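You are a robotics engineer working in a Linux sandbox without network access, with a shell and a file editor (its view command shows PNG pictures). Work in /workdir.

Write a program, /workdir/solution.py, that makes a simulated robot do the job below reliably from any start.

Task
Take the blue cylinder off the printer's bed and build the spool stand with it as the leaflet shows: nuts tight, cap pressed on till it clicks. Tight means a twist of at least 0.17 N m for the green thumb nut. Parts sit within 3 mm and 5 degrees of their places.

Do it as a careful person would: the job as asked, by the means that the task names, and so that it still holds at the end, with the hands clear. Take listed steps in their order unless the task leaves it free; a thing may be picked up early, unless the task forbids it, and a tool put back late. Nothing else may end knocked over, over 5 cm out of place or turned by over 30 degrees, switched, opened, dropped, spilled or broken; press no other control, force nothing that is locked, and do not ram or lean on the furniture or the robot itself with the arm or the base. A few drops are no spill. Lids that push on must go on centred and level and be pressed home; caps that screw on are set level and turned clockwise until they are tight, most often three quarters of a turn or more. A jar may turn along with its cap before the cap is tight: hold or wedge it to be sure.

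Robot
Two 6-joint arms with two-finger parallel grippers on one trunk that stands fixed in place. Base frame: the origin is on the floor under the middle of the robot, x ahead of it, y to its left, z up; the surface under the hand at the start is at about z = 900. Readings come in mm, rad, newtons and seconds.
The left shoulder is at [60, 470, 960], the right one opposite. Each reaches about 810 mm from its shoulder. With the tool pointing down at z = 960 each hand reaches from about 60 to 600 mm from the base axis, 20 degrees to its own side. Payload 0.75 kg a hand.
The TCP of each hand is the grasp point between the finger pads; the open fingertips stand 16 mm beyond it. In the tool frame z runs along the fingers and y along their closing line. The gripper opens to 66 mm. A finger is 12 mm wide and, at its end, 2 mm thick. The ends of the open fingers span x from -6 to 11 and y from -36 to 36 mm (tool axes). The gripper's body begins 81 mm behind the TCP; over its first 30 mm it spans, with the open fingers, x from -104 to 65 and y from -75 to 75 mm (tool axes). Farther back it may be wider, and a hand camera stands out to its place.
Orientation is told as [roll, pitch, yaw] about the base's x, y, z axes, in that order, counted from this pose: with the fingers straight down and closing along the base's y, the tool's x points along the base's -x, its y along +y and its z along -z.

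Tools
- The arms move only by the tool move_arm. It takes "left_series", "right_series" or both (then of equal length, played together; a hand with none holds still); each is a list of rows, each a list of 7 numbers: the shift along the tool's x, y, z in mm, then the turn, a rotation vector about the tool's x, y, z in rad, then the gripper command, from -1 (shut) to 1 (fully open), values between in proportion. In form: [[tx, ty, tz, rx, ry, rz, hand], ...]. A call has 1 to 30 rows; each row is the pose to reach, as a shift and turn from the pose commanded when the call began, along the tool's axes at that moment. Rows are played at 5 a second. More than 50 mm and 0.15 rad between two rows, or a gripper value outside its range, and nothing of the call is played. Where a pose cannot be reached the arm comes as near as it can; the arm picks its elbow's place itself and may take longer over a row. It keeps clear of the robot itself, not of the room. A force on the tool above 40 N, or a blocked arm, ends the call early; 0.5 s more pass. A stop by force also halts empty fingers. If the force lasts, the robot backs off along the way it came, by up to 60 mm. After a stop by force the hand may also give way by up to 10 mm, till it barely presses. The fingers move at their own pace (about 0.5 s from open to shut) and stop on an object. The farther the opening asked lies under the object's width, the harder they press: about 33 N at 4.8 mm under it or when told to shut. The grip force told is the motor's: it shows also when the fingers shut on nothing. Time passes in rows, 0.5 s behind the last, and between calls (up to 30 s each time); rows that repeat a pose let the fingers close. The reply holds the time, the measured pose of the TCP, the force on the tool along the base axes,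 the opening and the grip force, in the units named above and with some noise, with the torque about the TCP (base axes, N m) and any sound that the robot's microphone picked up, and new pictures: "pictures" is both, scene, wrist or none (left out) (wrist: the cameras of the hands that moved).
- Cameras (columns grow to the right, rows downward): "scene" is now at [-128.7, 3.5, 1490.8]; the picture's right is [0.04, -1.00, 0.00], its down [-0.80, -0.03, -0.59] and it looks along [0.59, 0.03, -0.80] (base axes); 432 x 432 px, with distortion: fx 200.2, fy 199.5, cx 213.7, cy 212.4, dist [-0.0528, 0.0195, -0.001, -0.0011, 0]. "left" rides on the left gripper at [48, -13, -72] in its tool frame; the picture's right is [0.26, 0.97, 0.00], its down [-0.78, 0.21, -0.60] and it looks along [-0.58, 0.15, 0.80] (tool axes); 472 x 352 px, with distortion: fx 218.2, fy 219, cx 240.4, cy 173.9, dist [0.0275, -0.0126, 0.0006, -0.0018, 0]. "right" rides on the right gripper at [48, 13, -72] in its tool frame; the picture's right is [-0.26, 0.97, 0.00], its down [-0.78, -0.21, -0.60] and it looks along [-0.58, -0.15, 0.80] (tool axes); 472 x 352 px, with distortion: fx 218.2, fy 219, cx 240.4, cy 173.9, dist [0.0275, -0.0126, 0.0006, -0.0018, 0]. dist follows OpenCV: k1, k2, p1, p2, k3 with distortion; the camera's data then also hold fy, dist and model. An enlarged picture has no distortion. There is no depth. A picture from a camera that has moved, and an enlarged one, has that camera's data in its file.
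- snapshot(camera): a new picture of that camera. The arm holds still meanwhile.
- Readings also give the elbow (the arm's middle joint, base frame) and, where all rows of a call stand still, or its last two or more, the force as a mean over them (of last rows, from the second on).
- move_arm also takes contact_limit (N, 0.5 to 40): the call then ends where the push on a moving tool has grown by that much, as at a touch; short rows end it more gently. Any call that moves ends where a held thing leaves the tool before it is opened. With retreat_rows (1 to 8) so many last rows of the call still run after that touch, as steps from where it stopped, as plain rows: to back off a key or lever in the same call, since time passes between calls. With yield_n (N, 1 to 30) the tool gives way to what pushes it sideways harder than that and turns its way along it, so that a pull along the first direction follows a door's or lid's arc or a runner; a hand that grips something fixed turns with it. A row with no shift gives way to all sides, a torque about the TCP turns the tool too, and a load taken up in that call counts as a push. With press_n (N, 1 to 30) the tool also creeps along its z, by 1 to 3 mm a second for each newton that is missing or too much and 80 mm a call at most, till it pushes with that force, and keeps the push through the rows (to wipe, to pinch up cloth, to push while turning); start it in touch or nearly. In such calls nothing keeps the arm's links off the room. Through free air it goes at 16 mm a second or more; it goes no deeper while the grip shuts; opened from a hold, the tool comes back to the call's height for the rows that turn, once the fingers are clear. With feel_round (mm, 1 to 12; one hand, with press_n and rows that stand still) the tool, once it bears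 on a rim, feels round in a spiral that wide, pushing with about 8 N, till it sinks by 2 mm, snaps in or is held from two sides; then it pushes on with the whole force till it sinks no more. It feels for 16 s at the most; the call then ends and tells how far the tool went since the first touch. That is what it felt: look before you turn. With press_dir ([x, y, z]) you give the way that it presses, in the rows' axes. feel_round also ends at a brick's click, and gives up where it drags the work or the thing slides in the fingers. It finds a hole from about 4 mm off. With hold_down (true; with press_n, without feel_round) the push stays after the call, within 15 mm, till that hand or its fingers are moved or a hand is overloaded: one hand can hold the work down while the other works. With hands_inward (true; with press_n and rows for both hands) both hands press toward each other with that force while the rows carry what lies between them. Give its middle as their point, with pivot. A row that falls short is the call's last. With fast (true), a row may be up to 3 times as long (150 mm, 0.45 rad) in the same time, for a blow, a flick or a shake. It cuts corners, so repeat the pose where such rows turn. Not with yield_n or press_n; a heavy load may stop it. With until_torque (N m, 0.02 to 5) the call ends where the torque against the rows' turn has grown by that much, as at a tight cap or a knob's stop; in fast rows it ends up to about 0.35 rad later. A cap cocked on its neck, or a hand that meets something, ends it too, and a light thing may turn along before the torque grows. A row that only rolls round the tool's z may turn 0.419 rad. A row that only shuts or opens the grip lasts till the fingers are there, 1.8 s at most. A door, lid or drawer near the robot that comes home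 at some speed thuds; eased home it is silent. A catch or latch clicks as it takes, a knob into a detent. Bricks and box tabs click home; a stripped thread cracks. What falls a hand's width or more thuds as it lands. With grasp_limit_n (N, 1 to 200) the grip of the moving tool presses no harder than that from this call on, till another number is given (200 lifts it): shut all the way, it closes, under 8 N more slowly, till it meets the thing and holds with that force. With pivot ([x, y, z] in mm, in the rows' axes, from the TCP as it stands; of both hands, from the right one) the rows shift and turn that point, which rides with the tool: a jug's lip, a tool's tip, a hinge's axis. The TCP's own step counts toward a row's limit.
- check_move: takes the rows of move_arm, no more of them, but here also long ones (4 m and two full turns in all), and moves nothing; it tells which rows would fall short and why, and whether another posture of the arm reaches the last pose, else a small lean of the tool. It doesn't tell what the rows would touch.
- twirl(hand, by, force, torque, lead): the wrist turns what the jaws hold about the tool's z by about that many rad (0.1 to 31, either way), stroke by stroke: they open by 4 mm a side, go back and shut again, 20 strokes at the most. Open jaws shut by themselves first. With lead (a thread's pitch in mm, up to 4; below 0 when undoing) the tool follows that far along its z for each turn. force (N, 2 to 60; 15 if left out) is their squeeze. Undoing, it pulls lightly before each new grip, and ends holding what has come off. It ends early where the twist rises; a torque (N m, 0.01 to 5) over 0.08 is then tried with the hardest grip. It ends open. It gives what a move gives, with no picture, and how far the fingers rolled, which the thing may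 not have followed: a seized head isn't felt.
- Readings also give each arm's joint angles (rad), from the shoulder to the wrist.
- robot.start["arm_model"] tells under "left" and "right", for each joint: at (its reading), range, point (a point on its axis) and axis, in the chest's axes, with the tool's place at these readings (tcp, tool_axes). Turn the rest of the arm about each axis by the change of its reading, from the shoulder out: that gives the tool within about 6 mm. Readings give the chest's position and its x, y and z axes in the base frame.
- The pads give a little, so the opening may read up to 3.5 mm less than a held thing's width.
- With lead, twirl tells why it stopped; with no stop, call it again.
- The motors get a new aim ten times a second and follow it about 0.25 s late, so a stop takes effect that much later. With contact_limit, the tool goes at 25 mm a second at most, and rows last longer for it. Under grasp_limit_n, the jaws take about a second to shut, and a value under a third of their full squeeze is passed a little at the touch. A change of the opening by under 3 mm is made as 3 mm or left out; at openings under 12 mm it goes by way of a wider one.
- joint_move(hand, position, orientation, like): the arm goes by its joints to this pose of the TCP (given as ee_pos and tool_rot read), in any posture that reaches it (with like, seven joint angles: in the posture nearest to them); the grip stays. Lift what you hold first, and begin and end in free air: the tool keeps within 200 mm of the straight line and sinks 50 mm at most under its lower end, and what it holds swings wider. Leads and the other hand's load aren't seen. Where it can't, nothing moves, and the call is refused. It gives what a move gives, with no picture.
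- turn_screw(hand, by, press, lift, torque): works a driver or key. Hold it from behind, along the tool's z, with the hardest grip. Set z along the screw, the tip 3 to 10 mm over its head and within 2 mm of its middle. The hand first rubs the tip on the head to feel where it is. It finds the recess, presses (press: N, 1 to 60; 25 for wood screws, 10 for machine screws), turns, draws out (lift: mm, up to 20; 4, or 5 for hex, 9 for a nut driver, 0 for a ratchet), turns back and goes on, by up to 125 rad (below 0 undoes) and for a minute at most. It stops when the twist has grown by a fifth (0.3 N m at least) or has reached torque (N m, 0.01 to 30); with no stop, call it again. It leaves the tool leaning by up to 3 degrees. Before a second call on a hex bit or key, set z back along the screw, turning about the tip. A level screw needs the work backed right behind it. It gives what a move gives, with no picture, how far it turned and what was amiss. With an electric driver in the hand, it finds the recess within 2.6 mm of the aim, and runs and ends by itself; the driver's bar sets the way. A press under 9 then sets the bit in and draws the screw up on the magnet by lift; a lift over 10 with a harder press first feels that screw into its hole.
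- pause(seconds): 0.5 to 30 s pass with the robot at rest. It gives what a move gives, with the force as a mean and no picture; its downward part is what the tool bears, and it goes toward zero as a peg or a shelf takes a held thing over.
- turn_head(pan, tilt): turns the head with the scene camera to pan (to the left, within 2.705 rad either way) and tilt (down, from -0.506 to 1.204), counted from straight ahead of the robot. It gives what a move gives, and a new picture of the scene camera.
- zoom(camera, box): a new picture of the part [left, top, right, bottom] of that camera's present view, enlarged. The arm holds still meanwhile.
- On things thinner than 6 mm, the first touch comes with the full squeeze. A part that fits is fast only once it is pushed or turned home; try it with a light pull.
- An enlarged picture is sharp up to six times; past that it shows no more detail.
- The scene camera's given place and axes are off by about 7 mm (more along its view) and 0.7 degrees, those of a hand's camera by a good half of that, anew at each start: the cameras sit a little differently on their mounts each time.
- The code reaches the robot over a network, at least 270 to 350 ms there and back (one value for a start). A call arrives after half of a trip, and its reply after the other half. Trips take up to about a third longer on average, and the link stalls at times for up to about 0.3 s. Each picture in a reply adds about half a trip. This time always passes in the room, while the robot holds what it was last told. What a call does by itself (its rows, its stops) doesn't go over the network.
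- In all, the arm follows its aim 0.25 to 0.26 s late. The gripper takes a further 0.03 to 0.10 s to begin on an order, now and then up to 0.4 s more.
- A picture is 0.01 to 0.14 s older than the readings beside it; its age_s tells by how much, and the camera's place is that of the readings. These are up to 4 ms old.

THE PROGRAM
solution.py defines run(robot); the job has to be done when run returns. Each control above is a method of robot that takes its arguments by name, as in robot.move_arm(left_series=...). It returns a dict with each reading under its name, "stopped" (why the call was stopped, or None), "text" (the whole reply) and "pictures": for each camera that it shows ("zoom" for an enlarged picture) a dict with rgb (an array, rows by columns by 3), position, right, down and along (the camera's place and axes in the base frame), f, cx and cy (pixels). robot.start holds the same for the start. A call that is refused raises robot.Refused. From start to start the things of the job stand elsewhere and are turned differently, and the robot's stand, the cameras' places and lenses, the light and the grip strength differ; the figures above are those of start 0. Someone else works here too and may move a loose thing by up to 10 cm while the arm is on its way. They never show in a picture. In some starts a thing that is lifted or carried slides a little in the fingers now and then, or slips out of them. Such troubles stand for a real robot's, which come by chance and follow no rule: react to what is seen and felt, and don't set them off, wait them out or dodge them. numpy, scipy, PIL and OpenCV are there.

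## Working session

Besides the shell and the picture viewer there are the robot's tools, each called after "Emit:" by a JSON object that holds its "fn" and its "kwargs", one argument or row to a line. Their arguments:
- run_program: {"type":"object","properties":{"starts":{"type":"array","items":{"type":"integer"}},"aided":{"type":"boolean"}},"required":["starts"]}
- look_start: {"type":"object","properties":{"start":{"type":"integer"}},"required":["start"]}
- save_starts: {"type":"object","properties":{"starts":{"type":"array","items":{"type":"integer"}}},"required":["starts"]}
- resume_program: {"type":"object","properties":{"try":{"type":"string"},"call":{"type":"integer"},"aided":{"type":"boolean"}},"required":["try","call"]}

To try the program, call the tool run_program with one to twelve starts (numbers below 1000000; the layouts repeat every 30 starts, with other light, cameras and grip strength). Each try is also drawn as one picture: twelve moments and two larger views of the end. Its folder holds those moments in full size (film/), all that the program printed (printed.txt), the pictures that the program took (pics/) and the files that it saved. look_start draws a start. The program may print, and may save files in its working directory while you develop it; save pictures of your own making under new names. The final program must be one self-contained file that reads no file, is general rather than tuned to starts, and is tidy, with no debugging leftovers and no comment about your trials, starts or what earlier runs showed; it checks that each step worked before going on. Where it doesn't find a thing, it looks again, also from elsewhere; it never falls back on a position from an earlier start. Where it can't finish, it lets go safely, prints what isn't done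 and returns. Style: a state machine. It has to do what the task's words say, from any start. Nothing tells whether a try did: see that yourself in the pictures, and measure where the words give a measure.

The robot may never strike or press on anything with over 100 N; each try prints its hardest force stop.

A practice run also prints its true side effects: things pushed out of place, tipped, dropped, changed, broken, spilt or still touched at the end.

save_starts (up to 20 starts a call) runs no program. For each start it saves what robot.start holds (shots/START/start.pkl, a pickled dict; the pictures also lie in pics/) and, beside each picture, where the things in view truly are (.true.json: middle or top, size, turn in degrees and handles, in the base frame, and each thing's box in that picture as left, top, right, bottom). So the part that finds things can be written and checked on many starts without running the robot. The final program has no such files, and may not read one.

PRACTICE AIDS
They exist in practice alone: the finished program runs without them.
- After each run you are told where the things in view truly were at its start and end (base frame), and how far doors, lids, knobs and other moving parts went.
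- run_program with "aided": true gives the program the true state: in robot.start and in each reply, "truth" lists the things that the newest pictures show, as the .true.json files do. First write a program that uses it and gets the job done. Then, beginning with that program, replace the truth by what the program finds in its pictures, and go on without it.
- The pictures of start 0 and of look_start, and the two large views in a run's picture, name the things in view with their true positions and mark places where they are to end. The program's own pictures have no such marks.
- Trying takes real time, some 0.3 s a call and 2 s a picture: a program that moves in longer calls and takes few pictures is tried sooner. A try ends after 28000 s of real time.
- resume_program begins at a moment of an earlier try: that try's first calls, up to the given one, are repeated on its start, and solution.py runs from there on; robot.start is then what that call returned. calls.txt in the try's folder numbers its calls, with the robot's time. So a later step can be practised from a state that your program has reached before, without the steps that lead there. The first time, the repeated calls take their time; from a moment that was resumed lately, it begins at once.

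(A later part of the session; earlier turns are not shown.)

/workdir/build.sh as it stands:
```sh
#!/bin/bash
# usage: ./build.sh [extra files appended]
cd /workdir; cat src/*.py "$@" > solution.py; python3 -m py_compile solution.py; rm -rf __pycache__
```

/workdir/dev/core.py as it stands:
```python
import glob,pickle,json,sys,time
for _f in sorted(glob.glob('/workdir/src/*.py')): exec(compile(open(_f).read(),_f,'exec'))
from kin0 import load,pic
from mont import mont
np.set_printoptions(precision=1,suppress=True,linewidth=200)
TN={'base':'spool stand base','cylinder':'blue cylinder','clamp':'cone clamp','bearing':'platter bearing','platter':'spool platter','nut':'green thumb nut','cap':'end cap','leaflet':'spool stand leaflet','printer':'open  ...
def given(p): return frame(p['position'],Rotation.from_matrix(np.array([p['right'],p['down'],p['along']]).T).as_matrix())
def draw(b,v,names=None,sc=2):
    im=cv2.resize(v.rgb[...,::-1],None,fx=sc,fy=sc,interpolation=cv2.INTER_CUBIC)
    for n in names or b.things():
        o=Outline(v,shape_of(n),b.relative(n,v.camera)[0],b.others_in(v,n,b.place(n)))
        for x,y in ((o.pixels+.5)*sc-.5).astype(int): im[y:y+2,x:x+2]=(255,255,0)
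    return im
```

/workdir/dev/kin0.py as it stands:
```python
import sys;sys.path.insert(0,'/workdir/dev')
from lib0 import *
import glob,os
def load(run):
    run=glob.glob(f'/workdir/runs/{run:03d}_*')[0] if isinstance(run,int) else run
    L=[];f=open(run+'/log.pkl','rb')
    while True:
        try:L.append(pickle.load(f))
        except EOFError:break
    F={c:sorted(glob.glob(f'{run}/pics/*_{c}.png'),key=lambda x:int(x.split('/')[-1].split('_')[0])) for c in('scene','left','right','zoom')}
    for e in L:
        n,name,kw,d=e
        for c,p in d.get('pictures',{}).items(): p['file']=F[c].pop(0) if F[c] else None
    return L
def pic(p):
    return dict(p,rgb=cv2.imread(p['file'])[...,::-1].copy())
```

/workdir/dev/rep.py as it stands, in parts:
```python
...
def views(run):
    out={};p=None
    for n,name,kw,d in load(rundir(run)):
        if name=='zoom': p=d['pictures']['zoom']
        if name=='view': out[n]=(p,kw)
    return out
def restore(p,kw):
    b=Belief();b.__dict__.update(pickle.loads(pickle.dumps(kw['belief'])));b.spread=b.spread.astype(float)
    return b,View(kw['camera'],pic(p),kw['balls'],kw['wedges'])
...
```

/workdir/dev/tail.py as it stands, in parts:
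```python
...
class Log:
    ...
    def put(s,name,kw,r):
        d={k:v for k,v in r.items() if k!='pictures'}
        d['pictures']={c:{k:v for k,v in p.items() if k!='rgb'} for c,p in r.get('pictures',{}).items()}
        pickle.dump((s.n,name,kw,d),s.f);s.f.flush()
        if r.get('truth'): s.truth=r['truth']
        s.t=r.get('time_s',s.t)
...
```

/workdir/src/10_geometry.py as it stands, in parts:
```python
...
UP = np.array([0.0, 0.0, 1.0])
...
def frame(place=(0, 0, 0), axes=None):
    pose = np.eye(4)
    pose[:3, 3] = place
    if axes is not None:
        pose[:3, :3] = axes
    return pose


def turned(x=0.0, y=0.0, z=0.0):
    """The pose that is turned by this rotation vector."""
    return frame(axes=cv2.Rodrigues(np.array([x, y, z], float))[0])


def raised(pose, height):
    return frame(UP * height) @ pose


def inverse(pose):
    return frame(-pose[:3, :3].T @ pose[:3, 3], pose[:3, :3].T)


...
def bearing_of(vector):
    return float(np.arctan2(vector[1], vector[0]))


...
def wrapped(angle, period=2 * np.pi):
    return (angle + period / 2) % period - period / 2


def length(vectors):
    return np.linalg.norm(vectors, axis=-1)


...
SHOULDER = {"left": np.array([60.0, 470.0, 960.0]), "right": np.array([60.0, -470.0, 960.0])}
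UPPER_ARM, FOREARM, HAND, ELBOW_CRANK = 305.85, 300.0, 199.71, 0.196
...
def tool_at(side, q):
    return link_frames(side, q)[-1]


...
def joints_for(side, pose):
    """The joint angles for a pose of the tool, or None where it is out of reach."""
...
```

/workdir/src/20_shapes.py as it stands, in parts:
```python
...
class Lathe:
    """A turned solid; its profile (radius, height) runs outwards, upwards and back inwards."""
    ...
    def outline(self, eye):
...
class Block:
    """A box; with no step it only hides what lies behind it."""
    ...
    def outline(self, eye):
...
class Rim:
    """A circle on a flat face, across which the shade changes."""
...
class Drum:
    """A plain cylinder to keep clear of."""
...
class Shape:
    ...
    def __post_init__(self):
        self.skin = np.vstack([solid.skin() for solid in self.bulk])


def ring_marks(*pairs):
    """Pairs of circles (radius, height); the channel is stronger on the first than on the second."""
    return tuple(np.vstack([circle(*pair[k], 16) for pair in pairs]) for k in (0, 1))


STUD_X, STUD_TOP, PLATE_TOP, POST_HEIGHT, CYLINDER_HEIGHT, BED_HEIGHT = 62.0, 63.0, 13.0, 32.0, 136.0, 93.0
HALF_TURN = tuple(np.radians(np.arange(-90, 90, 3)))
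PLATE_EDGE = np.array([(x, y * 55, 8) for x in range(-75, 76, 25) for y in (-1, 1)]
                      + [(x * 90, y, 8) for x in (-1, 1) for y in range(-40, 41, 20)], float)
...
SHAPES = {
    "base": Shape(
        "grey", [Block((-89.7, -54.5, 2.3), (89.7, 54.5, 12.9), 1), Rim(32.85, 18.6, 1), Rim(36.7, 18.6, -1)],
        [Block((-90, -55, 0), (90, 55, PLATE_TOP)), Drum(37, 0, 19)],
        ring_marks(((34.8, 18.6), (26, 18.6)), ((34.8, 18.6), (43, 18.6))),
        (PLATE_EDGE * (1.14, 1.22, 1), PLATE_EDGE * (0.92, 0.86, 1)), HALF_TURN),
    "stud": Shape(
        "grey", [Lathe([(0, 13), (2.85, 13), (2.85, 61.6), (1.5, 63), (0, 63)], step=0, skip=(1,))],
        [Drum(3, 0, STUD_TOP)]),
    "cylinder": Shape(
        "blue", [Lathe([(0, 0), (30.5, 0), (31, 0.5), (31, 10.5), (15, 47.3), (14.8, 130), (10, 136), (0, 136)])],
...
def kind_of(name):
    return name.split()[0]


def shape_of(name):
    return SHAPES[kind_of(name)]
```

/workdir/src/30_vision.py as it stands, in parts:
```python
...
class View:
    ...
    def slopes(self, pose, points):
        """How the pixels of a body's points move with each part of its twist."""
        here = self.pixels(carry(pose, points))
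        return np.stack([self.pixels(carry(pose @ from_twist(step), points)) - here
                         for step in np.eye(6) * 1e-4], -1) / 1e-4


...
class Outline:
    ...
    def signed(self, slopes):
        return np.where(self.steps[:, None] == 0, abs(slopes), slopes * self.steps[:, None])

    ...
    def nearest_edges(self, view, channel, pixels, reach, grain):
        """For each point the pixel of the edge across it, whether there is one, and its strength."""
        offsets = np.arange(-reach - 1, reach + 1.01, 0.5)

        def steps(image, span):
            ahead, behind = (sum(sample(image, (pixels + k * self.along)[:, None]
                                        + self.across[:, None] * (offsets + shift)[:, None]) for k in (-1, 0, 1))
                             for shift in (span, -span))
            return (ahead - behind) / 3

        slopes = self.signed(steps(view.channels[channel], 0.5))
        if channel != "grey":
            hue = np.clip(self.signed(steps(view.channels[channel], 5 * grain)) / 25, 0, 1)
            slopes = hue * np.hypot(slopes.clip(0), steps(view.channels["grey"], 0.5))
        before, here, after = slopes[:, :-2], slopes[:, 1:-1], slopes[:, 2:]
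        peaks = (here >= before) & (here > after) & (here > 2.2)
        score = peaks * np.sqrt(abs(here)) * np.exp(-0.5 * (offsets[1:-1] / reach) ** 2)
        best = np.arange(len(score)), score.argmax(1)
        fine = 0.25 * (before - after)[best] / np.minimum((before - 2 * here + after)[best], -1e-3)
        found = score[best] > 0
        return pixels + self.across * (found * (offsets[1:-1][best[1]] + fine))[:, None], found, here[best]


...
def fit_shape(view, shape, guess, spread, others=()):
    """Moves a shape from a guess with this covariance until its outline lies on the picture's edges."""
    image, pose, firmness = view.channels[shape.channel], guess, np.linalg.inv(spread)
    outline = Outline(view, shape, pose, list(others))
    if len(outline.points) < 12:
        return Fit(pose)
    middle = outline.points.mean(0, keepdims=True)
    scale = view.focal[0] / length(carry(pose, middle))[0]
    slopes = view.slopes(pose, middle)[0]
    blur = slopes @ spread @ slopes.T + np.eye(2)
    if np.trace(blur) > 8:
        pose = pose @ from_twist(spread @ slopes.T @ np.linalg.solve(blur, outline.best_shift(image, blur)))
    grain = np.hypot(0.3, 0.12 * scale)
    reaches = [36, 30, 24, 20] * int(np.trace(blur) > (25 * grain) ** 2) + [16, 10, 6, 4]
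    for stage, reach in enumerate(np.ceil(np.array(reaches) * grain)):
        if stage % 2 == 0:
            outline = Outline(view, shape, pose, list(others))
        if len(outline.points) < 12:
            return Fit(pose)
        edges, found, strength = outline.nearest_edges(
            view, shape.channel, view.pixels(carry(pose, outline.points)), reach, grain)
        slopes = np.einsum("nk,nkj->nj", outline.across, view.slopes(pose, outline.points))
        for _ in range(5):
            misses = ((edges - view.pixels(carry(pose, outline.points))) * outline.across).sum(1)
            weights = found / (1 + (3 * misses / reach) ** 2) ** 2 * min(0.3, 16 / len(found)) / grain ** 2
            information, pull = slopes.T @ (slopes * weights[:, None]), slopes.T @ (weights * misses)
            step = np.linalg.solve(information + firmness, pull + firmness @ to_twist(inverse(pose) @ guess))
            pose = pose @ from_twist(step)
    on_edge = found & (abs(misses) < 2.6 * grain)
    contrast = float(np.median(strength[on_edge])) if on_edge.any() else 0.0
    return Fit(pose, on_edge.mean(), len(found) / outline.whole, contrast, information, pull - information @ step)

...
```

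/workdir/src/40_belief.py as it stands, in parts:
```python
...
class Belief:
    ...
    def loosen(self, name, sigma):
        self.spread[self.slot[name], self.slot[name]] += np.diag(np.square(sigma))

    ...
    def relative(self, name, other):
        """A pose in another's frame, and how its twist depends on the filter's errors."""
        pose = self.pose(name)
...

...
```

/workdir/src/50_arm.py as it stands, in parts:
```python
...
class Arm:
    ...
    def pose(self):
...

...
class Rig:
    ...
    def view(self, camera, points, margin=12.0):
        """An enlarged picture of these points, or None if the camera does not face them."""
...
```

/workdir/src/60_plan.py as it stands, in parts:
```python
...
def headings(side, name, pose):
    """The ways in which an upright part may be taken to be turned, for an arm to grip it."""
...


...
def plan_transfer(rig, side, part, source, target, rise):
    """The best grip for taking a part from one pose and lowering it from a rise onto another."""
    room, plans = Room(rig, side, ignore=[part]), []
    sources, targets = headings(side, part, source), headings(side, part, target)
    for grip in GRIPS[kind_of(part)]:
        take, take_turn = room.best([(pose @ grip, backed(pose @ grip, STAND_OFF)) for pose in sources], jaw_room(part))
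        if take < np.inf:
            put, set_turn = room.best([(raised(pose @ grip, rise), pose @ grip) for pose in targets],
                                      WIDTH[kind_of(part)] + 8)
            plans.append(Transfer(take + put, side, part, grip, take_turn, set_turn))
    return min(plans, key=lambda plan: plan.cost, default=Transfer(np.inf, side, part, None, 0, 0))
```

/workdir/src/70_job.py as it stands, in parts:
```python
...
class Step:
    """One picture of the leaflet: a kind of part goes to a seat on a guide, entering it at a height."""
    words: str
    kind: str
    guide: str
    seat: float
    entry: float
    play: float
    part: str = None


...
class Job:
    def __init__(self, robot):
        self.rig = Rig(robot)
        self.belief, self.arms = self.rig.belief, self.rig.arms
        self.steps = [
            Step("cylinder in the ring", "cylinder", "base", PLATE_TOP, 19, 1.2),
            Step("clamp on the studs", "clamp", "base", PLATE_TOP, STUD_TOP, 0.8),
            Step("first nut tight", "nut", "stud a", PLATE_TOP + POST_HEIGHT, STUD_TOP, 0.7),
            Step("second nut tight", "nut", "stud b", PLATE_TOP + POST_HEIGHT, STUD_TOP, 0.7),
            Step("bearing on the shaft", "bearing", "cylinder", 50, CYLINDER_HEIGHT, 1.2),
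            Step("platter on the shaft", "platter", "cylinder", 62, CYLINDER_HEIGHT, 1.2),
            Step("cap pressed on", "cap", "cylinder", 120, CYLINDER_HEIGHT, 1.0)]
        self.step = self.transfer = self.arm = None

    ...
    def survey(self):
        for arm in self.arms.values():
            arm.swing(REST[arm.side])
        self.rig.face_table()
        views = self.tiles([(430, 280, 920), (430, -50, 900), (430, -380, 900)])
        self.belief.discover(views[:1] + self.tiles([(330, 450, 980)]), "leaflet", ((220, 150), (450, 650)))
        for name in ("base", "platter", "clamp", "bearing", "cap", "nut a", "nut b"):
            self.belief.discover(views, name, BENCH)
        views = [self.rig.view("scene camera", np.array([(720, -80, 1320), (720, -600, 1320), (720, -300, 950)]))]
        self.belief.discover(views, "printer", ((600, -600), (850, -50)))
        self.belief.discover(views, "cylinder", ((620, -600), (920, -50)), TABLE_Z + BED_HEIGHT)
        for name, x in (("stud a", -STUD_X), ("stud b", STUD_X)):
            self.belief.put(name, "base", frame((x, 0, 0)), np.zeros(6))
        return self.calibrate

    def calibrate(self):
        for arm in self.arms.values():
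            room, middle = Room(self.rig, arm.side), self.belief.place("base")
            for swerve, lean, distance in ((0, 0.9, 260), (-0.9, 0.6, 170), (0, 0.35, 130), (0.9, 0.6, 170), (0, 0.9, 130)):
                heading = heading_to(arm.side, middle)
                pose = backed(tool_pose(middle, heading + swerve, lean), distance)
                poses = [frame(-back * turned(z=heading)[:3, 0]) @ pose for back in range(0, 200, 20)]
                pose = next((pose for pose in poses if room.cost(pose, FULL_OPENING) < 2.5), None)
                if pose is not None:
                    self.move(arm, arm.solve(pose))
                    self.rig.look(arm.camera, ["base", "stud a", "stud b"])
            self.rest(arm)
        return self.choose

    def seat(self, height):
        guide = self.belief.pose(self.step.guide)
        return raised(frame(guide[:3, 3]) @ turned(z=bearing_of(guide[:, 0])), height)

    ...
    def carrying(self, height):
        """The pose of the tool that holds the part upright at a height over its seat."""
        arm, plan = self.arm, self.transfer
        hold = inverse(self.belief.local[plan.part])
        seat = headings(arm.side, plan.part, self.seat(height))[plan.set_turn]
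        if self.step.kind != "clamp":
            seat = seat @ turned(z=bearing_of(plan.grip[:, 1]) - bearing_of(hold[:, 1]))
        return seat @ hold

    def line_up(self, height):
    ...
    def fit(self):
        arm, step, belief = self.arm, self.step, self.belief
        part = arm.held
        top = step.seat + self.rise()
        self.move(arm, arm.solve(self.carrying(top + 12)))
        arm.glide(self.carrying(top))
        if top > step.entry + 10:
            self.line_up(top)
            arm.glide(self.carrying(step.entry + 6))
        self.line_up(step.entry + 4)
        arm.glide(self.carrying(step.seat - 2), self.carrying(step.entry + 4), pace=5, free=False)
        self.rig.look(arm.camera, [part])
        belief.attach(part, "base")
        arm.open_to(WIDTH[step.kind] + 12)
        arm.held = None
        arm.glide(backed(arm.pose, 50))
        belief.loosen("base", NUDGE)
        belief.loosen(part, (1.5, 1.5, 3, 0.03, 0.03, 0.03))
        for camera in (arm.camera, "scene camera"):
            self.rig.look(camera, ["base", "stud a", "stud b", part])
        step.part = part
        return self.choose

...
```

```bash
cd /workdir/dev && COLS=3 SC=1 python3 rep.py 11 12:base 49:cylinder 30:base; python3 - <<'E'
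from rep import *
V=views('11')
for n in (12,30,49):
    b,v=restore(*V[n]);m='cylinder' if n==49 else 'base'
    g,sl=b.relative(m,v.camera);S=sl@b.spread@sl.T
    print(n,np.sqrt(np.diag(S))*[1,1,1,1e3,1e3,1e3],v.focal,v.centre,v.distortion, {k:x for k,x in V[n][0].items() if k in('right','along','model')})
    print(inverse(tool_at(kind_of(v.camera),b.read[kind_of(v.camera)]))@given(V[n][0])*100)
E
```

```text
12 base False 0.56 0.99 21.2 [385.   10.7 900. ]
49 cylinder False 0.17 0.59 18.6 [ 761.8 -268.7  993. ]
30 base False 0.6 0.91 37.9 [380.1  -3.  900.1]
12 [16.3 16.6 20.6 60.6 61.2 45.1] [597.9 597.9] [229.7 471.2] [0. 0. 0. 0. 0.] {'right': array([ 0.7,  0.7, -0.2]), 'along': array([ 0.7, -0.7, -0. ])}
[[   25.6   -77.4   -57.9  4775.3]
 [   96.7    20.4    15.5 -1383.5]
 [   -0.1   -59.9    80.1 -7269.6]
 [    0.      0.      0.    100. ]]
30 [16.  15.8 20.5 65.9 55.3 44.7] [638.9 638.9] [268.3 502.9] [0. 0. 0. 0. 0.] {'right': array([-0.7,  0.7,  0.2]), 'along': array([ 0.7,  0.7, -0. ])}
[[  -25.2   -77.6   -57.8  4845.2]
 [   96.8   -20.2   -15.1  1286.1]
 [    0.    -59.7    80.2 -7190.5]
 [    0.      0.      0.    100. ]]
49 [  2.9   3.1   1.    4.8   4.3 319.2] [519.1 519.1] [315.9 408.5] [0. 0. 0. 0. 0.] {'right': array([-0.1,  1. ,  0.3]), 'along': array([ 0.8, -0.1,  0.5])}
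[[  -25.5   -77.5   -57.9  4881.4]
 [   96.7   -20.5   -15.   1289.8]
 [   -0.2   -59.8    80.1 -7240.9]
 [    0.      0.      0.    100. ]]
```

View /tmp/m.png

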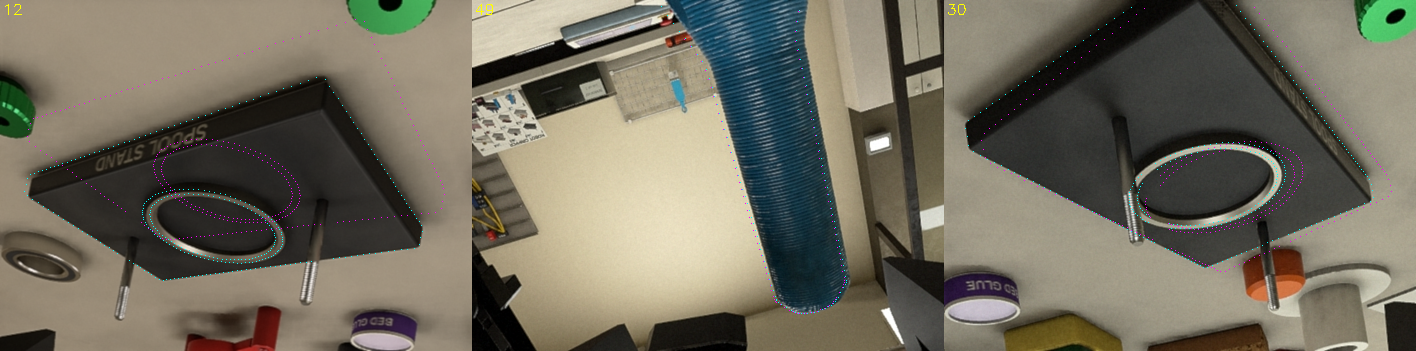

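```bash
cd /workdir && python3 - <<'E'
p='src/30_vision.py';s=open(p).read()
s=s.replace('''view.slopes(pose, outline.points))
        for _''','''view.slopes(pose, outline.points))
        slopes[:, 5] *= not shape.round
        for _''')
s=s.replace('''    middle = outline.points.mean(0, keepdims=True)
''','''    middle = outline.points.mean(0, keepdims=True) * (UP if shape.round else 1)
''')
open(p,'w').write(s)
p='src/20_shapes.py';s=open(p).read()
s=s.replace('''for solid in self.bulk])
''','''for solid in self.bulk])
        self.round = not any(isinstance(solid, Block) for solid in self.solids)
''',1)
open(p,'w').write(s)
E
cd dev; COLS=2 SC=2 python3 rep.py 11 12:base 49:cylinder; sed -n 1,151p vis0.py | grep -n "def geom_step" -A42 | cut -c1-220
```

```text
12 base False 0.56 0.99 21.2 [385.   10.7 900. ]
49 cylinder True 0.91 0.58 33.8 [ 757.5 -267.6  993. ]
138:def geom_step(items,mk,g,free,reach,ch,sig=(20,20,20,.1,.1,.1)):
139-    """items: [view,T,mask,T0]"""
140-    g=np.array(g,float);HH=np.eye(len(free))*.5;bb=np.zeros(len(free));qs=[]
141-    for it in items:
142-        v,T,mask,T0=it[:4];sh=mk(g)
143-        T,q,H,o=fit(v,ch,sh,T0,sig,(reach,),mask,T);it[1]=T;qs.append(q)
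144-        if o is None: continue
145-        m,n,idx,_=o;eye=inv(T)[:3,3];P=all_edges(sh,eye)[0];res=lambda T,P:((m-v.px(apply(T,P[idx])))*n).sum(1)
146-        r=res(T,P)
147-        J=np.stack([(r-res(T@nudge(e*1e-4),P))/1e-4 for e in np.eye(6)]+[(r-res(T,all_edges(mk(g+np.eye(len(g))[k]*1e-4),eye)[0]))/1e-4 for k in free],1)
148-        w=1/(1+(r/(reach/3))**2)**2;H=J.T@(J*w[:,None]);b=J.T@(w*r);W=np.diag(1/np.array(sig,float)**2);H[:6,:6]+=W;b[:6]+=W@twist(inv(T)@T0)
149-        K=H[6:,:6]@np.linalg.inv(H[:6,:6]);HH+=H[6:,6:]-K@H[:6,6:];bb+=b[6:]-K@b[:6]
150-    g[free]+=np.linalg.solve(HH,bb)
151-    return g,np.array(qs)
```

View /tmp/m.png

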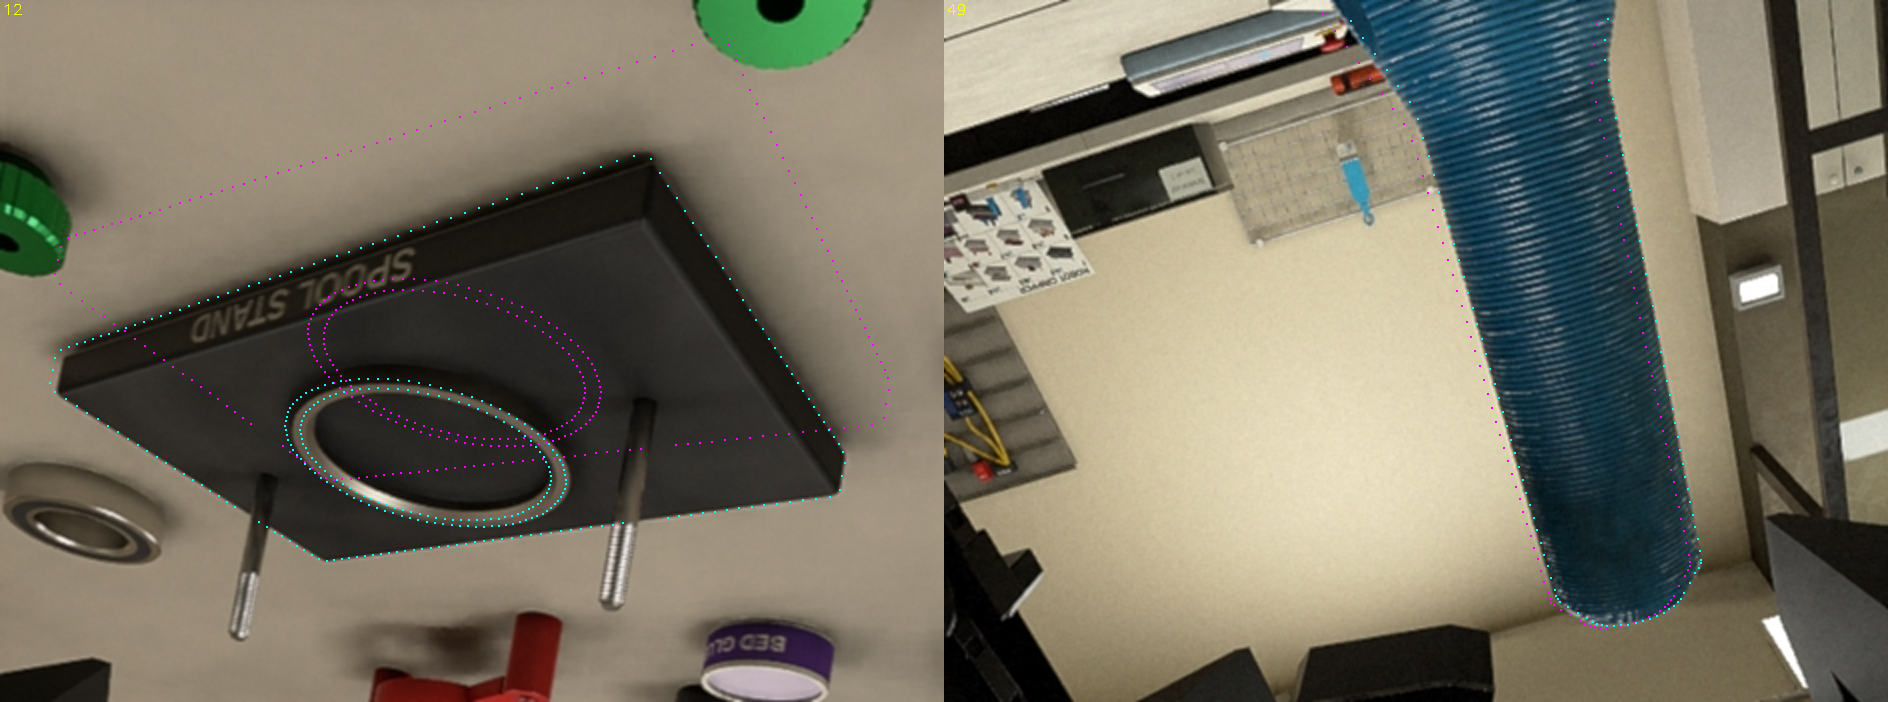

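```bash
cd /workdir && python3 - <<'E'
p='src/30_vision.py';s=open(p).read()
s=s.replace('''        if channel != "grey":
''','''        if channel == "grey":
            slopes -= self.signed(steps(view.channels[channel], 4)).clip(0) / 8
        else:
''')
open(p,'w').write(s)
p='src/20_shapes.py';s=open(p).read()
i=s.index('    "base": Shape(');j=s.index('    "cylinder": Shape(')
s=s[:i]+'''    "base": Shape(
        "grey", [Block((-89.7, -54.5, 2.3), (89.7, 54.5, 12.9), 1), Rim(32.85, 18.6, 1), Rim(36.7, 18.6, -1)]
        + [Lathe([(0, 36), (2.85, 36), (2.85, 61.6), (1.5, 63), (0, 63)], x, 0, (1,)) for x in (-STUD_X, STUD_X)],
        [Block((-90, -55, 0), (90, 55, PLATE_TOP)), Drum(37, 0, 19)]
        + [Drum(3, 0, STUD_TOP, x) for x in (-STUD_X, STUD_X)],
        ring_marks(((34.8, 18.6), (26, 18.6)), ((34.8, 18.6), (43, 18.6))),
        (PLATE_EDGE * (1.14, 1.22, 1), PLATE_EDGE * (0.92, 0.86, 1)), HALF_TURN),
'''+s[j:]
open(p,'w').write(s)
p='src/70_job.py';s=open(p).read()
s=s.replace('''        for name, x in (("stud a", -STUD_X), ("stud b", STUD_X)):
            self.belief.put(name, "base", frame((x, 0, 0)), np.zeros(6))
''','')
s=s.replace('"stud a", PLATE_TOP + POST_HEIGHT, STUD_TOP, 0.7)','"base", PLATE_TOP + POST_HEIGHT, STUD_TOP, 0.7, -STUD_X)').replace('"stud b", PLATE_TOP + POST_HEIGHT, STUD_TOP, 0.7)','"base", PLATE_TOP + POST_HEIGHT, STUD_TOP, 0.7, STUD_X)')
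s=s.replace(', "stud a", "stud b"','').replace("    play: float\n","    play: float\n    x: float = 0.0\n")
s=s.replace("guide = self.belief.pose(self.step.guide)","guide = self.belief.pose(self.step.guide) @ frame((self.step.x, 0, 0))")
s=s.replace("((0, 0.9, 260), (-0.9, 0.6, 170), (0, 0.35, 130), (0.9, 0.6, 170), (0, 0.9, 130))","((0, 0.45, 250), (-0.9, 0.6, 170), (0, 0.2, 130), (0.9, 0.6, 170), (0, 0.65, 110))")
open(p,'w').write(s)
E
sed -i "/'stud '+k/d" dev/tplan.py
cd dev; COLS=2 SC=2 python3 rep.py 11 12:base 30:base 16:base 18:base 22:base 42:base; cd ..; ./build.sh dev/tail.py
```

```text
12 base True 0.72 0.99 17.2 [386.    5.5 900. ]
30 base True 0.86 0.91 28.1 [385.6   0.6 900.1]
16 base True 0.94 0.89 27.3 [385.5   1.3 900. ]
18 base True 0.89 0.8 24.9 [380.1  -3.3 900.1]
22 base True 0.72 0.94 15.6 [379.9  -3.2 900.1]
42 base True 0.76 0.95 27.4 [384.5   0.6 900.1]
```

Emit:
{"fn": "run_program", "kwargs": {
  "starts": [0],
  "aided": true
}}

```text
start 0: the program ran to its end; ended at 132 s after 76 calls; force stops 0; side effects: st clamp is still touched; picture: runs/012_start0/film.png
truly, at the start (base frame, mm): spool stand base middle [388.0, 3.0, 931.0], turned -102.0 degrees; blue cylinder middle [761.0, -267.0, 1061.0], turned -143.0 degrees; cone clamp middle [531.0, -149.0, 925.0], turned 101.0 degrees; platter bearing middle [367.0, -168.0, 906.0], turned 125.0 degrees; spool platter middle [464.0, 233.0, 926.0], turned 89.0 degrees; green thumb nut middle [329.0, 146.0, 907.0], turned -84.0 degrees; green thumb nut middle [280.0, -15.0, 907.0], turned -165.0 degrees; end cap middle [452.0, 143.0, 910.0], turned -169.0 degrees; open glue pot middle [570.0, -15.0, 909.0], turned -90.0 degrees; foam glue dabber middle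 [615.0, -75.0, 925.0]; sanding block middle [605.0, 240.0, 915.0], turned -32.0 degrees; sponge middle [635.0, 95.0, 916.0]; spool stand leaflet middle [378.0, 520.0, 1033.0], turned -91.0 degrees
truly, at the end (base frame, mm): spool stand base middle [388.0, 3.0, 931.0], turned -102.0 degrees; blue cylinder middle [388.0, 3.0, 982.0], turned -103.0 degrees; cone clamp middle [531.0, -150.0, 954.0], turned 102.0 degrees; platter bearing middle [367.0, -168.0, 906.0], turned 125.0 degrees; spool platter middle [464.0, 233.0, 926.0], turned 89.0 degrees; green thumb nut middle [329.0, 146.0, 907.0], turned -84.0 degrees; green thumb nut middle [280.0, -15.0, 907.0], turned -165.0 degrees; end cap middle [452.0, 143.0, 910.0], turned -169.0 degrees; foam glue dabber middle [615.0, -75.0, 925.0]; open glue pot middle [570.0, -15.0, 909.0], turned -90.0 degrees; print bed middle [747.0, -322.0, 984.0], slid to 150.0 (shut 0.0, open 150.0); support scrap middle [701.0, 6.0, 905.0], turned -20.0 degrees; cable chain middle [705.0, -263.0, 1229.0], slid to 0.0 (shut 0.0, open 52.0); sponge middle [635.0, 95.0, 916.0]; printer gantry middle [773.0, -336.0, 1219.0], slid to 0.0 (shut 0.0, open 162.0); printer print button middle [669.0, -571.0, 1052.0], slid to -0.0 (shut 0.0, open 2.0)
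truly, parts that move: printer purge button slides from 0 (shut) to 2 (open) mm: -0 at the start, -0 to -0 on the way, -0 at the end; printer heat button slides from 0 (shut) to 2 (open) mm: -0 at the start, -0 to -0 on the way, -0 at the end; printer stop button slides from 0 (shut) to 2 (open) mm: -0 at the start, -0 to -0 on the way, -0 at the end; printer bed out button slides from 0 (shut) to 2 (open) mm: -0 at the start, -0 to -0 on the way, -0 at the end; printer print button slides from 0 (shut) to 2 (open) mm: -0 at the start, -0 to -0 on the way, -0 at the end; laptop lid turns from 0 (shut) to 135 (open) degrees: 123 at the start, 123 to 123 on the way, 123 at the end; cable chain slides from 0 (shut) to 52 (open) mm: 0 at the start, 0 to 0 on the way, 0 at the end; print bed slides from 0 (shut) to 150 (open) mm: 150 at the start, 150 to 150 on the way, 150 at the end
[76] fit: a pose is out of the right arm's reach
Traceback (most recent call last):
  File "solution.py", line 1304, in run
    JOB=Job(LOG);JOB.run()
                 ~~~~~~~^^
  File "solution.py", line 1092, in run
    state = state()
  File "solution.py", line 1293, in new
    try: return old(self,*a)
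                ~~~^^^^^^^^^
  File "solution.py", line 1209, in fit
    self.move(arm, arm.solve(self.carrying(top + 12)))
                   ~~~~~~~~~^^^^^^^^^^^^^^^^^^^^^^^^^
  File "solution.py", line 781, in solve
    raise Setback(f"a pose is out of the {self.side} arm's reach")
<run_path>.Setback: a pose is out of the right arm's reach

calls 76 cpu 13
```

```bash
cd /workdir && sed -n '/STATE calibrate/,$p' runs/012_start0/trace.txt | cut -c1-150 | grep -v "^  *File\|~~" | awk 'NR<32 && /go |swing/ {next} {print}' | head -70
```

```text
   8    6.5 STATE calibrate None None
  10   20.5   see l base ok q0.86 s0.99 c23 e[-2.8 -0.4  0.5] tilt0/0
  12   24.8   see l base ok q0.92 s0.92 c25 e[-3.4 -0.8  0.5] tilt0/0
  14   29.0   see l base ok q0.86 s0.80 c24 e[-2.3  0.1  0.5] tilt0/0
  16   33.0   see l base ok q0.82 s0.95 c24 e[-2.5 -0.1  0.5] tilt0/0
  18   36.9   see l base ok q0.80 s0.91 c21 e[-2.8 -0.3  0.5] tilt0/0
  21   48.4   see r base ok q0.84 s0.91 c41 e[-1.9 -0.1  0.5] tilt0/0
  23   52.7   see r base ok q0.86 s0.95 c27 e[-2.8 -0.9  0.5] tilt0/0
  25   56.6   see r base ok q0.96 s0.87 c34 e[-2.1 -0.3  0.5] tilt0/0
  27   60.6   see r base ok q0.84 s0.88 c26 e[-1.5  0.2  0.5] tilt0/0
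  29   65.0   see r base ok q0.85 s0.90 c28 e[-1.8 -0.1  0.5] tilt0/0
  30   72.0 STATE choose None None
  30   72.0 STATE take cylinder in the ring right cylinder cost2.6 lean1.55 h92 turns2,2
  32   75.8   see r cylinder ok q0.99 s0.49 c35 e[-3.1  0.8  0. ] tilt0/0
  34   78.9   see r cylinder ok q0.85 s0.59 c30 e[-1.   1.9  0. ] tilt0/0
  37   82.4   see r cylinder ok q0.85 s0.57 c20 e[-0.5  1.7 -0. ] tilt0/0
  38   84.3   grip r 0 -> 29.0 33.1
  39   85.5   go r [ 757.2 -264.3 1093. ] miss[ 1.1 -0.5 -2.3] dq[  0   6  -6  24   0 -21] F[-2  0 -4] Tz-0.22 o29.0
  40   89.3   go r [ 589.9 -287.  1103.4] miss[-0.4 -0.3 -1.7] dq[ 0  1  5 -5 -3 12] F[10  4 -2] Tz0.07 o29.0
  41   89.3   see r cylinder ok q0.94 s0.38 c43 e[ 0.8 -0.   0.2] tilt1/0
  41   89.3 STATE fit cylinder in the ring right cylinder cost2.6 lean1.55 h92 turns2,2
  42   93.2   go r [ 383.5    0.8 1076.4] miss[-1.7 -0.6  3.3] dq[ 2 -9  2  5  5  0] F[0 0 1] Tz0.05 o29.0
  43   94.8   go r [ 383.5    0.8 1064.4] miss[-0.8  0.4 -1.1] dq[ 2 -1  0  7  7  1] F[1 0 4] Tz0.07 o29.0
  44   94.8   see r base NO q0.00 s0.00 c0 e[-1.6  0.2  0.5] tilt0/0
  44   94.8   see r cylinder ok q0.95 s0.38 c24 e[-2.8 -0.6  1.9] tilt1/1
  45   94.8   see s base ok q0.75 s0.56 c26 e[-1.7  0.2  0.5] tilt0/0
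  45   94.8   see s cylinder ok q0.81 s0.62 c31 e[-3.1  0.2  1.5] tilt0/0
  46   97.3   go r [ 383.5    0.4 1064.9] miss[-1.1  1.1 -2.8] dq[ 1  3  1 -7  5  7] F[ 3  6 -6] Tz-0.04 o29.0
  47   98.5   go r [ 383.5    0.4 1064.9] miss[-0.2 -0.1 -1.8] dq[0 1 1 4 4 0] F[ 1  2 -7] Tz0.06 o29.0
  48   99.7   go r [ 383.5    0.4 1064.9] miss[-0.1  0.2  0.2] dq[ 1  0 -1  1  0  1] F[ 0  0 -4] Tz0.09 o29.0
  49   99.7   see r base NO q0.00 s0.00 c0 e[-1.9 -0.1  0.5] tilt0/0
  49   99.7   see r cylinder ok q0.92 s0.38 c22 e[-2.8  0.2  1.4] tilt0/1
  50   99.7   see s base ok q0.75 s0.57 c27 e[-1.9 -0.1  0.6] tilt0/0
  50   99.7   see s cylinder ok q0.79 s0.63 c31 e[-2.7 -0.7  1.4] tilt0/1
  51  102.9   go r [ 383.2    0.2 1016.8] miss[-0.5  0.5  0.4] dq[ 0 -2 -1 -2  7  5] F[0 1 4] Tz0.07 o29.0
  52  102.9   see r base NO q0.00 s0.00 c0 e[-1.9 -0.2  0.5] tilt0/0
  52  102.9   see r cylinder ok q0.97 s0.38 c22 e[-2.4  0.3  2.4] tilt1/0
  53  102.9   see s base ok q0.75 s0.49 c26 e[-2.  -0.2  0.5] tilt0/0
  53  102.9   see s cylinder ok q0.77 s0.62 c35 e[-2.9  0.3  2.1] tilt0/0
  54  105.4   go r [ 383.6    0.5 1015.1] miss[-0.   0.2 -1.3] dq[ 1  5  0  0 -7  2] F[ 0 -2  4] Tz0.12 o29.0
  55  105.4   see r base NO q0.00 s0.00 c0 e[-1.8 -0.1  0.6] tilt0/0
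  55  105.4   see r cylinder ok q0.91 s0.38 c22 e[-2.8  0.1  1.8] tilt0/1
  56  105.4   see s base ok q0.77 s0.48 c27 e[-1.9 -0.1  0.6] tilt0/0
  56  105.4   see s cylinder ok q0.75 s0.62 c35 e[-2.8  0.1  1.8] tilt0/1
  57  108.0   go r [ 383.6    0.6 1003. ] miss[-0.3  0.5  7.3] dq[  0 -10  -3  -5  -2   0] F[-2 -2  8] Tz0.01 o29.0
  58  108.0   see r cylinder ok q0.78 s0.38 c26 e[-2.9 -0.4  1.3] tilt1/0
  59  109.9   grip r 42.0 -> 42.0 0.2
  60  111.9   go r [ 349.9  -35.6 1003.8] miss[0.4 0.1 2.2] dq[-2 -3 -1 -7 -1  1] F[ 5  8 -5] Tz0.12 o42.0
  61  111.9   see r base ok q0.84 s0.12 c18 e[-1.2  1.2  0.5] tilt0/0
  61  111.9   see r cylinder ok q0.87 s0.58 c29 e[-3.6 -1.5 -1.1] tilt2/0
  62  111.9   see s base ok q0.78 s0.62 c28 e[-2.2 -0.1  0.5] tilt0/0
  62  111.9   see s cylinder NO q0.45 s0.68 c35 e[-3.8 -2.3 -1.1] tilt2/0
  62  111.9 STATE choose cylinder in the ring right cylinder cost2.6 lean1.55 h92 turns2,2
  62  111.9 STATE take clamp on the studs right clamp cost5.5 lean0.65 h28 turns1,0
  63  114.8   swing r [108 -13 218  34 -49 -22] dq[  1  11  -1  -3 -10   7]
  64  118.1   swing r [  19   17  125   66  162 -152] dq[  4 -21  10 -11 -12   6]
  65  119.5   swing r [  19   50  125   66  129 -152] dq[  4 -20   3 -11   4   6]
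  66  119.5   see r clamp ok q0.81 s0.48 c28 e[-1.3  1.5  0. ] tilt0/0
  67  122.1   go r [ 542.3 -227.   947.7] miss[ 0.4 -3.1 -2.1] dq[ -2   2  -1 -14   3  11] F[-2 -1  3] Tz0.22 o38.0
  68  122.1   see r clamp ok q0.74 s0.42 c24 e[-0.9  1.1 -0. ] tilt0/0
  69  124.1   go r [ 542.6 -212.2  927.4] miss[ 1.9 -0.6  0.6] dq[-2  1 -5 -1 -2 -1] F[2 0 5] Tz0.12 o38.0
  70  125.5   go r [ 542.6 -212.2  927.5] miss[ 1.9 -0.7  0.5] dq[-1  1 -5 -2 -2 -1] F[15  2  2] Tz0.1 o38.0
  71  126.7   go r [ 542.6 -212.2  927.5] miss[ 1.4 -0.7  0.5] dq[-1  0 -3 -3 -2  0] F[13  2  1] Tz0.04 o38.0
  72  127.9   go r [ 542.6 -212.2  927.5] miss[ 0.6 -0.4  0.3] dq[-1 -3  4  1 -7 -6] F[5 0 0] Tz-0.17 o38.0
  73  127.9   see r clamp ok q0.73 s0.40 c23 e[-0.9  1.1 -0.1] tilt0/0
  74  129.8   grip r 0 -> 17.8 32.4
  75  131.6   go r [ 542.9 -212.4  963. ] miss[-0. -1. -6.] dq[ 0  8  3 -6 -2 -1] F[-1  0 -6] Tz-0.2 o17.8
  76  131.6   see r clamp ok q0.76 s0.14 c34 e[-1.3  1.1  0.1] tilt1/1
  76  131.6 STATE fit clamp on the studs right clamp cost5.5 lean0.65 h28 turns1,0
  76  131.6 SETBACK a pose is out of the right arm's reach
```

```bash
cd /workdir && python3 - <<'E'
p='src/60_plan.py';s=open(p).read()
s=s.replace("(raised(pose @ grip, rise), pose @ grip)","(raised(pose @ grip, rise + 15), pose @ grip)")
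open(p,'w').write(s)
p='src/70_job.py';s=open(p).read()
s=s.replace('''        belief.loosen(part, (1.5, 1.5, 3, 0.03, 0.03, 0.03))
        for camera in (arm.camera, "scene camera"):''','''        belief.loosen(part, (1.5, 1.5, 3, 0.01, 0.01, 0.03))
        for camera in ("scene camera", arm.camera):''')
open(p,'w').write(s)
E
python3 - <<'E'
import sys;sys.path.insert(0,'/workdir/dev')
from rep import *
V=views('12');b,v=restore(*V[76])
print(b.local['clamp'],b.pose('base'))
for turn in (0,1):
    T=headings('right','clamp',raised(b.pose('base'),13+122+12))[turn]@inverse(b.local['clamp']);print(T[:3,3],length(T[:3,3]-HAND*T[:3,2]-SHOULDER['right']),joints_for('right',T))
E
```

```text
[[  0.8  -0.2  -0.6 -34.1]
 [ -0.2  -1.   -0.   13. ]
 [ -0.6   0.1  -0.8  61.9]
 [  0.    0.    0.    1. ]] [[  0.2  -1.   -0.  385.7]
 [  1.    0.2  -0.    2.8]
 [  0.   -0.    1.  900.1]
 [  0.    0.    0.    1. ]]
[ 399.4   67.3 1075.6] 803.8448207693651 None
[ 372.   -61.7 1075.6] 482.6374283565026 [ 0.8  0.1  1.5  0.2  0.9 -0.4]
```

```bash
cd /workdir && python3 - <<'E'
p='src/70_job.py';s=open(p).read()
s=s.replace('''        if self.step.kind != "clamp":
            seat = seat @ turned(z=bearing_of(plan.grip[:, 1]) - bearing_of(hold[:, 1]))
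        return seat @ hold
''','''        spin = bearing_of(plan.grip[:, 1]) - bearing_of(hold[:, 1])
        return seat @ turned(z=spin if shape_of(plan.part).round else spin - wrapped(spin, np.pi)) @ hold
''')
open(p,'w').write(s)
E
./build.sh dev/tail.py
```

```text
(no output)
```

Emit:
{"fn": "run_program", "kwargs": {
  "starts": [0],
  "aided": true
}}

```text
start 0: the program ran to its end; ended at 307 s after 186 calls; force stops 0; side effects: st platter is still touched; picture: runs/013_start0/film.png
truly, at the start (base frame, mm): spool stand base middle [388.0, 3.0, 931.0], turned -102.0 degrees; blue cylinder middle [761.0, -267.0, 1061.0], turned -143.0 degrees; cone clamp middle [531.0, -149.0, 925.0], turned 101.0 degrees; platter bearing middle [367.0, -168.0, 906.0], turned 125.0 degrees; spool platter middle [464.0, 233.0, 926.0], turned 89.0 degrees; green thumb nut middle [329.0, 146.0, 907.0], turned -84.0 degrees; green thumb nut middle [280.0, -15.0, 907.0], turned -165.0 degrees; end cap middle [452.0, 143.0, 910.0], turned -169.0 degrees; open glue pot middle [570.0, -15.0, 909.0], turned -90.0 degrees; foam glue dabber middle [615.0, -75.0, 925.0]; sanding block middle [605.0, 240.0, 915.0], turned -32.0 degrees; sponge middle [635.0, 95.0, 916.0]; spool stand leaflet middle [378.0, 520.0, 1033.0], turned -91.0 degrees
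truly, at the end (base frame, mm): spool stand base middle [388.0, 3.0, 931.0], turned -102.0 degrees; blue cylinder middle [388.0, 3.0, 982.0], turned -104.0 degrees; cone clamp middle [389.0, 3.0, 939.0], turned 78.0 degrees; platter bearing middle [389.0, 3.0, 970.0], turned 135.0 degrees; spool platter middle [462.0, 233.0, 960.0], turned 89.0 degrees; green thumb nut middle [401.0, 64.0, 959.0], turned -119.0 degrees; green thumb nut middle [376.0, -58.0, 959.0], turned -170.0 degrees; end cap middle [452.0, 143.0, 910.0], turned -169.0 degrees; sanding block middle [605.0, 240.0, 915.0], turned -32.0 degrees; sponge middle [635.0, 95.0, 916.0]; printed base plate middle [630.0, 400.0, 909.0], turned -86.0 degrees; open glue pot middle [570.0, -15.0, 909.0], turned -90.0 degrees; spool stand leaflet middle [378.0, 520.0, 1033.0], turned -91.0 degrees; top bench drawer unit drawer middle [546.0, 330.0, 684.0], slid to 0.0 (shut 0.0, open 445.0); printed test pin middle [760.0, 335.0, 930.0], turned -90.0 degrees; support scrap middle [701.0, 6.0, 905.0], turned -20.0 degrees
truly, parts that move: printer purge button slides from 0 (shut) to 2 (open) mm: -0 at the start, -0 to -0 on the way, -0 at the end; printer heat button slides from 0 (shut) to 2 (open) mm: -0 at the start, -0 to -0 on the way, -0 at the end; printer stop button slides from 0 (shut) to 2 (open) mm: -0 at the start, -0 to -0 on the way, -0 at the end; printer bed out button slides from 0 (shut) to 2 (open) mm: -0 at the start, -0 to -0 on the way, -0 at the end; printer print button slides from 0 (shut) to 2 (open) mm: -0 at the start, -0 to -0 on the way, -0 at the end; printer power switch turns from -12 (shut) to 12 (open) degrees: 12 at the start, 12 to 12 on the way, 12 at the end; laptop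 lid turns from 0 (shut) to 135 (open) degrees: 123 at the start, 123 to 123 on the way, 123 at the end; cable chain slides from 0 (shut) to 52 (open) mm: 0 at the start, 0 to 0 on the way, 0 at the end
[186] fit: the left arm finds no clear way
un
    JOB=Job(LOG);JOB.run()
                 ~~~~~~~^^
  File "solution.py", line 1092, in run
    state = state()
  File "solution.py", line 1292, in new
    try: return old(self,*a)
                ~~~^^^^^^^^^
  File "solution.py", line 1208, in fit
    self.move(arm, arm.solve(self.carrying(top + 12)))
    ~~~~~~~~~^^^^^^^^^^^^^^^^^^^^^^^^^^^^^^^^^^^^^^^^^
  File "solution.py", line 1096, in move
    arm.travel(room.route(arm.joints, q, max(arm.grip, arm.opening)))
               ~~~~~~~~~~^^^^^^^^^^^^^^^^^^^^^^^^^^^^^^^^^^^^^^^^^^^
  File "solution.py", line 1007, in route
    raise Setback(f"the {self.side} arm finds no clear way")
<run_path>.Setback: the left arm finds no clear way

calls 186 cpu 25
```

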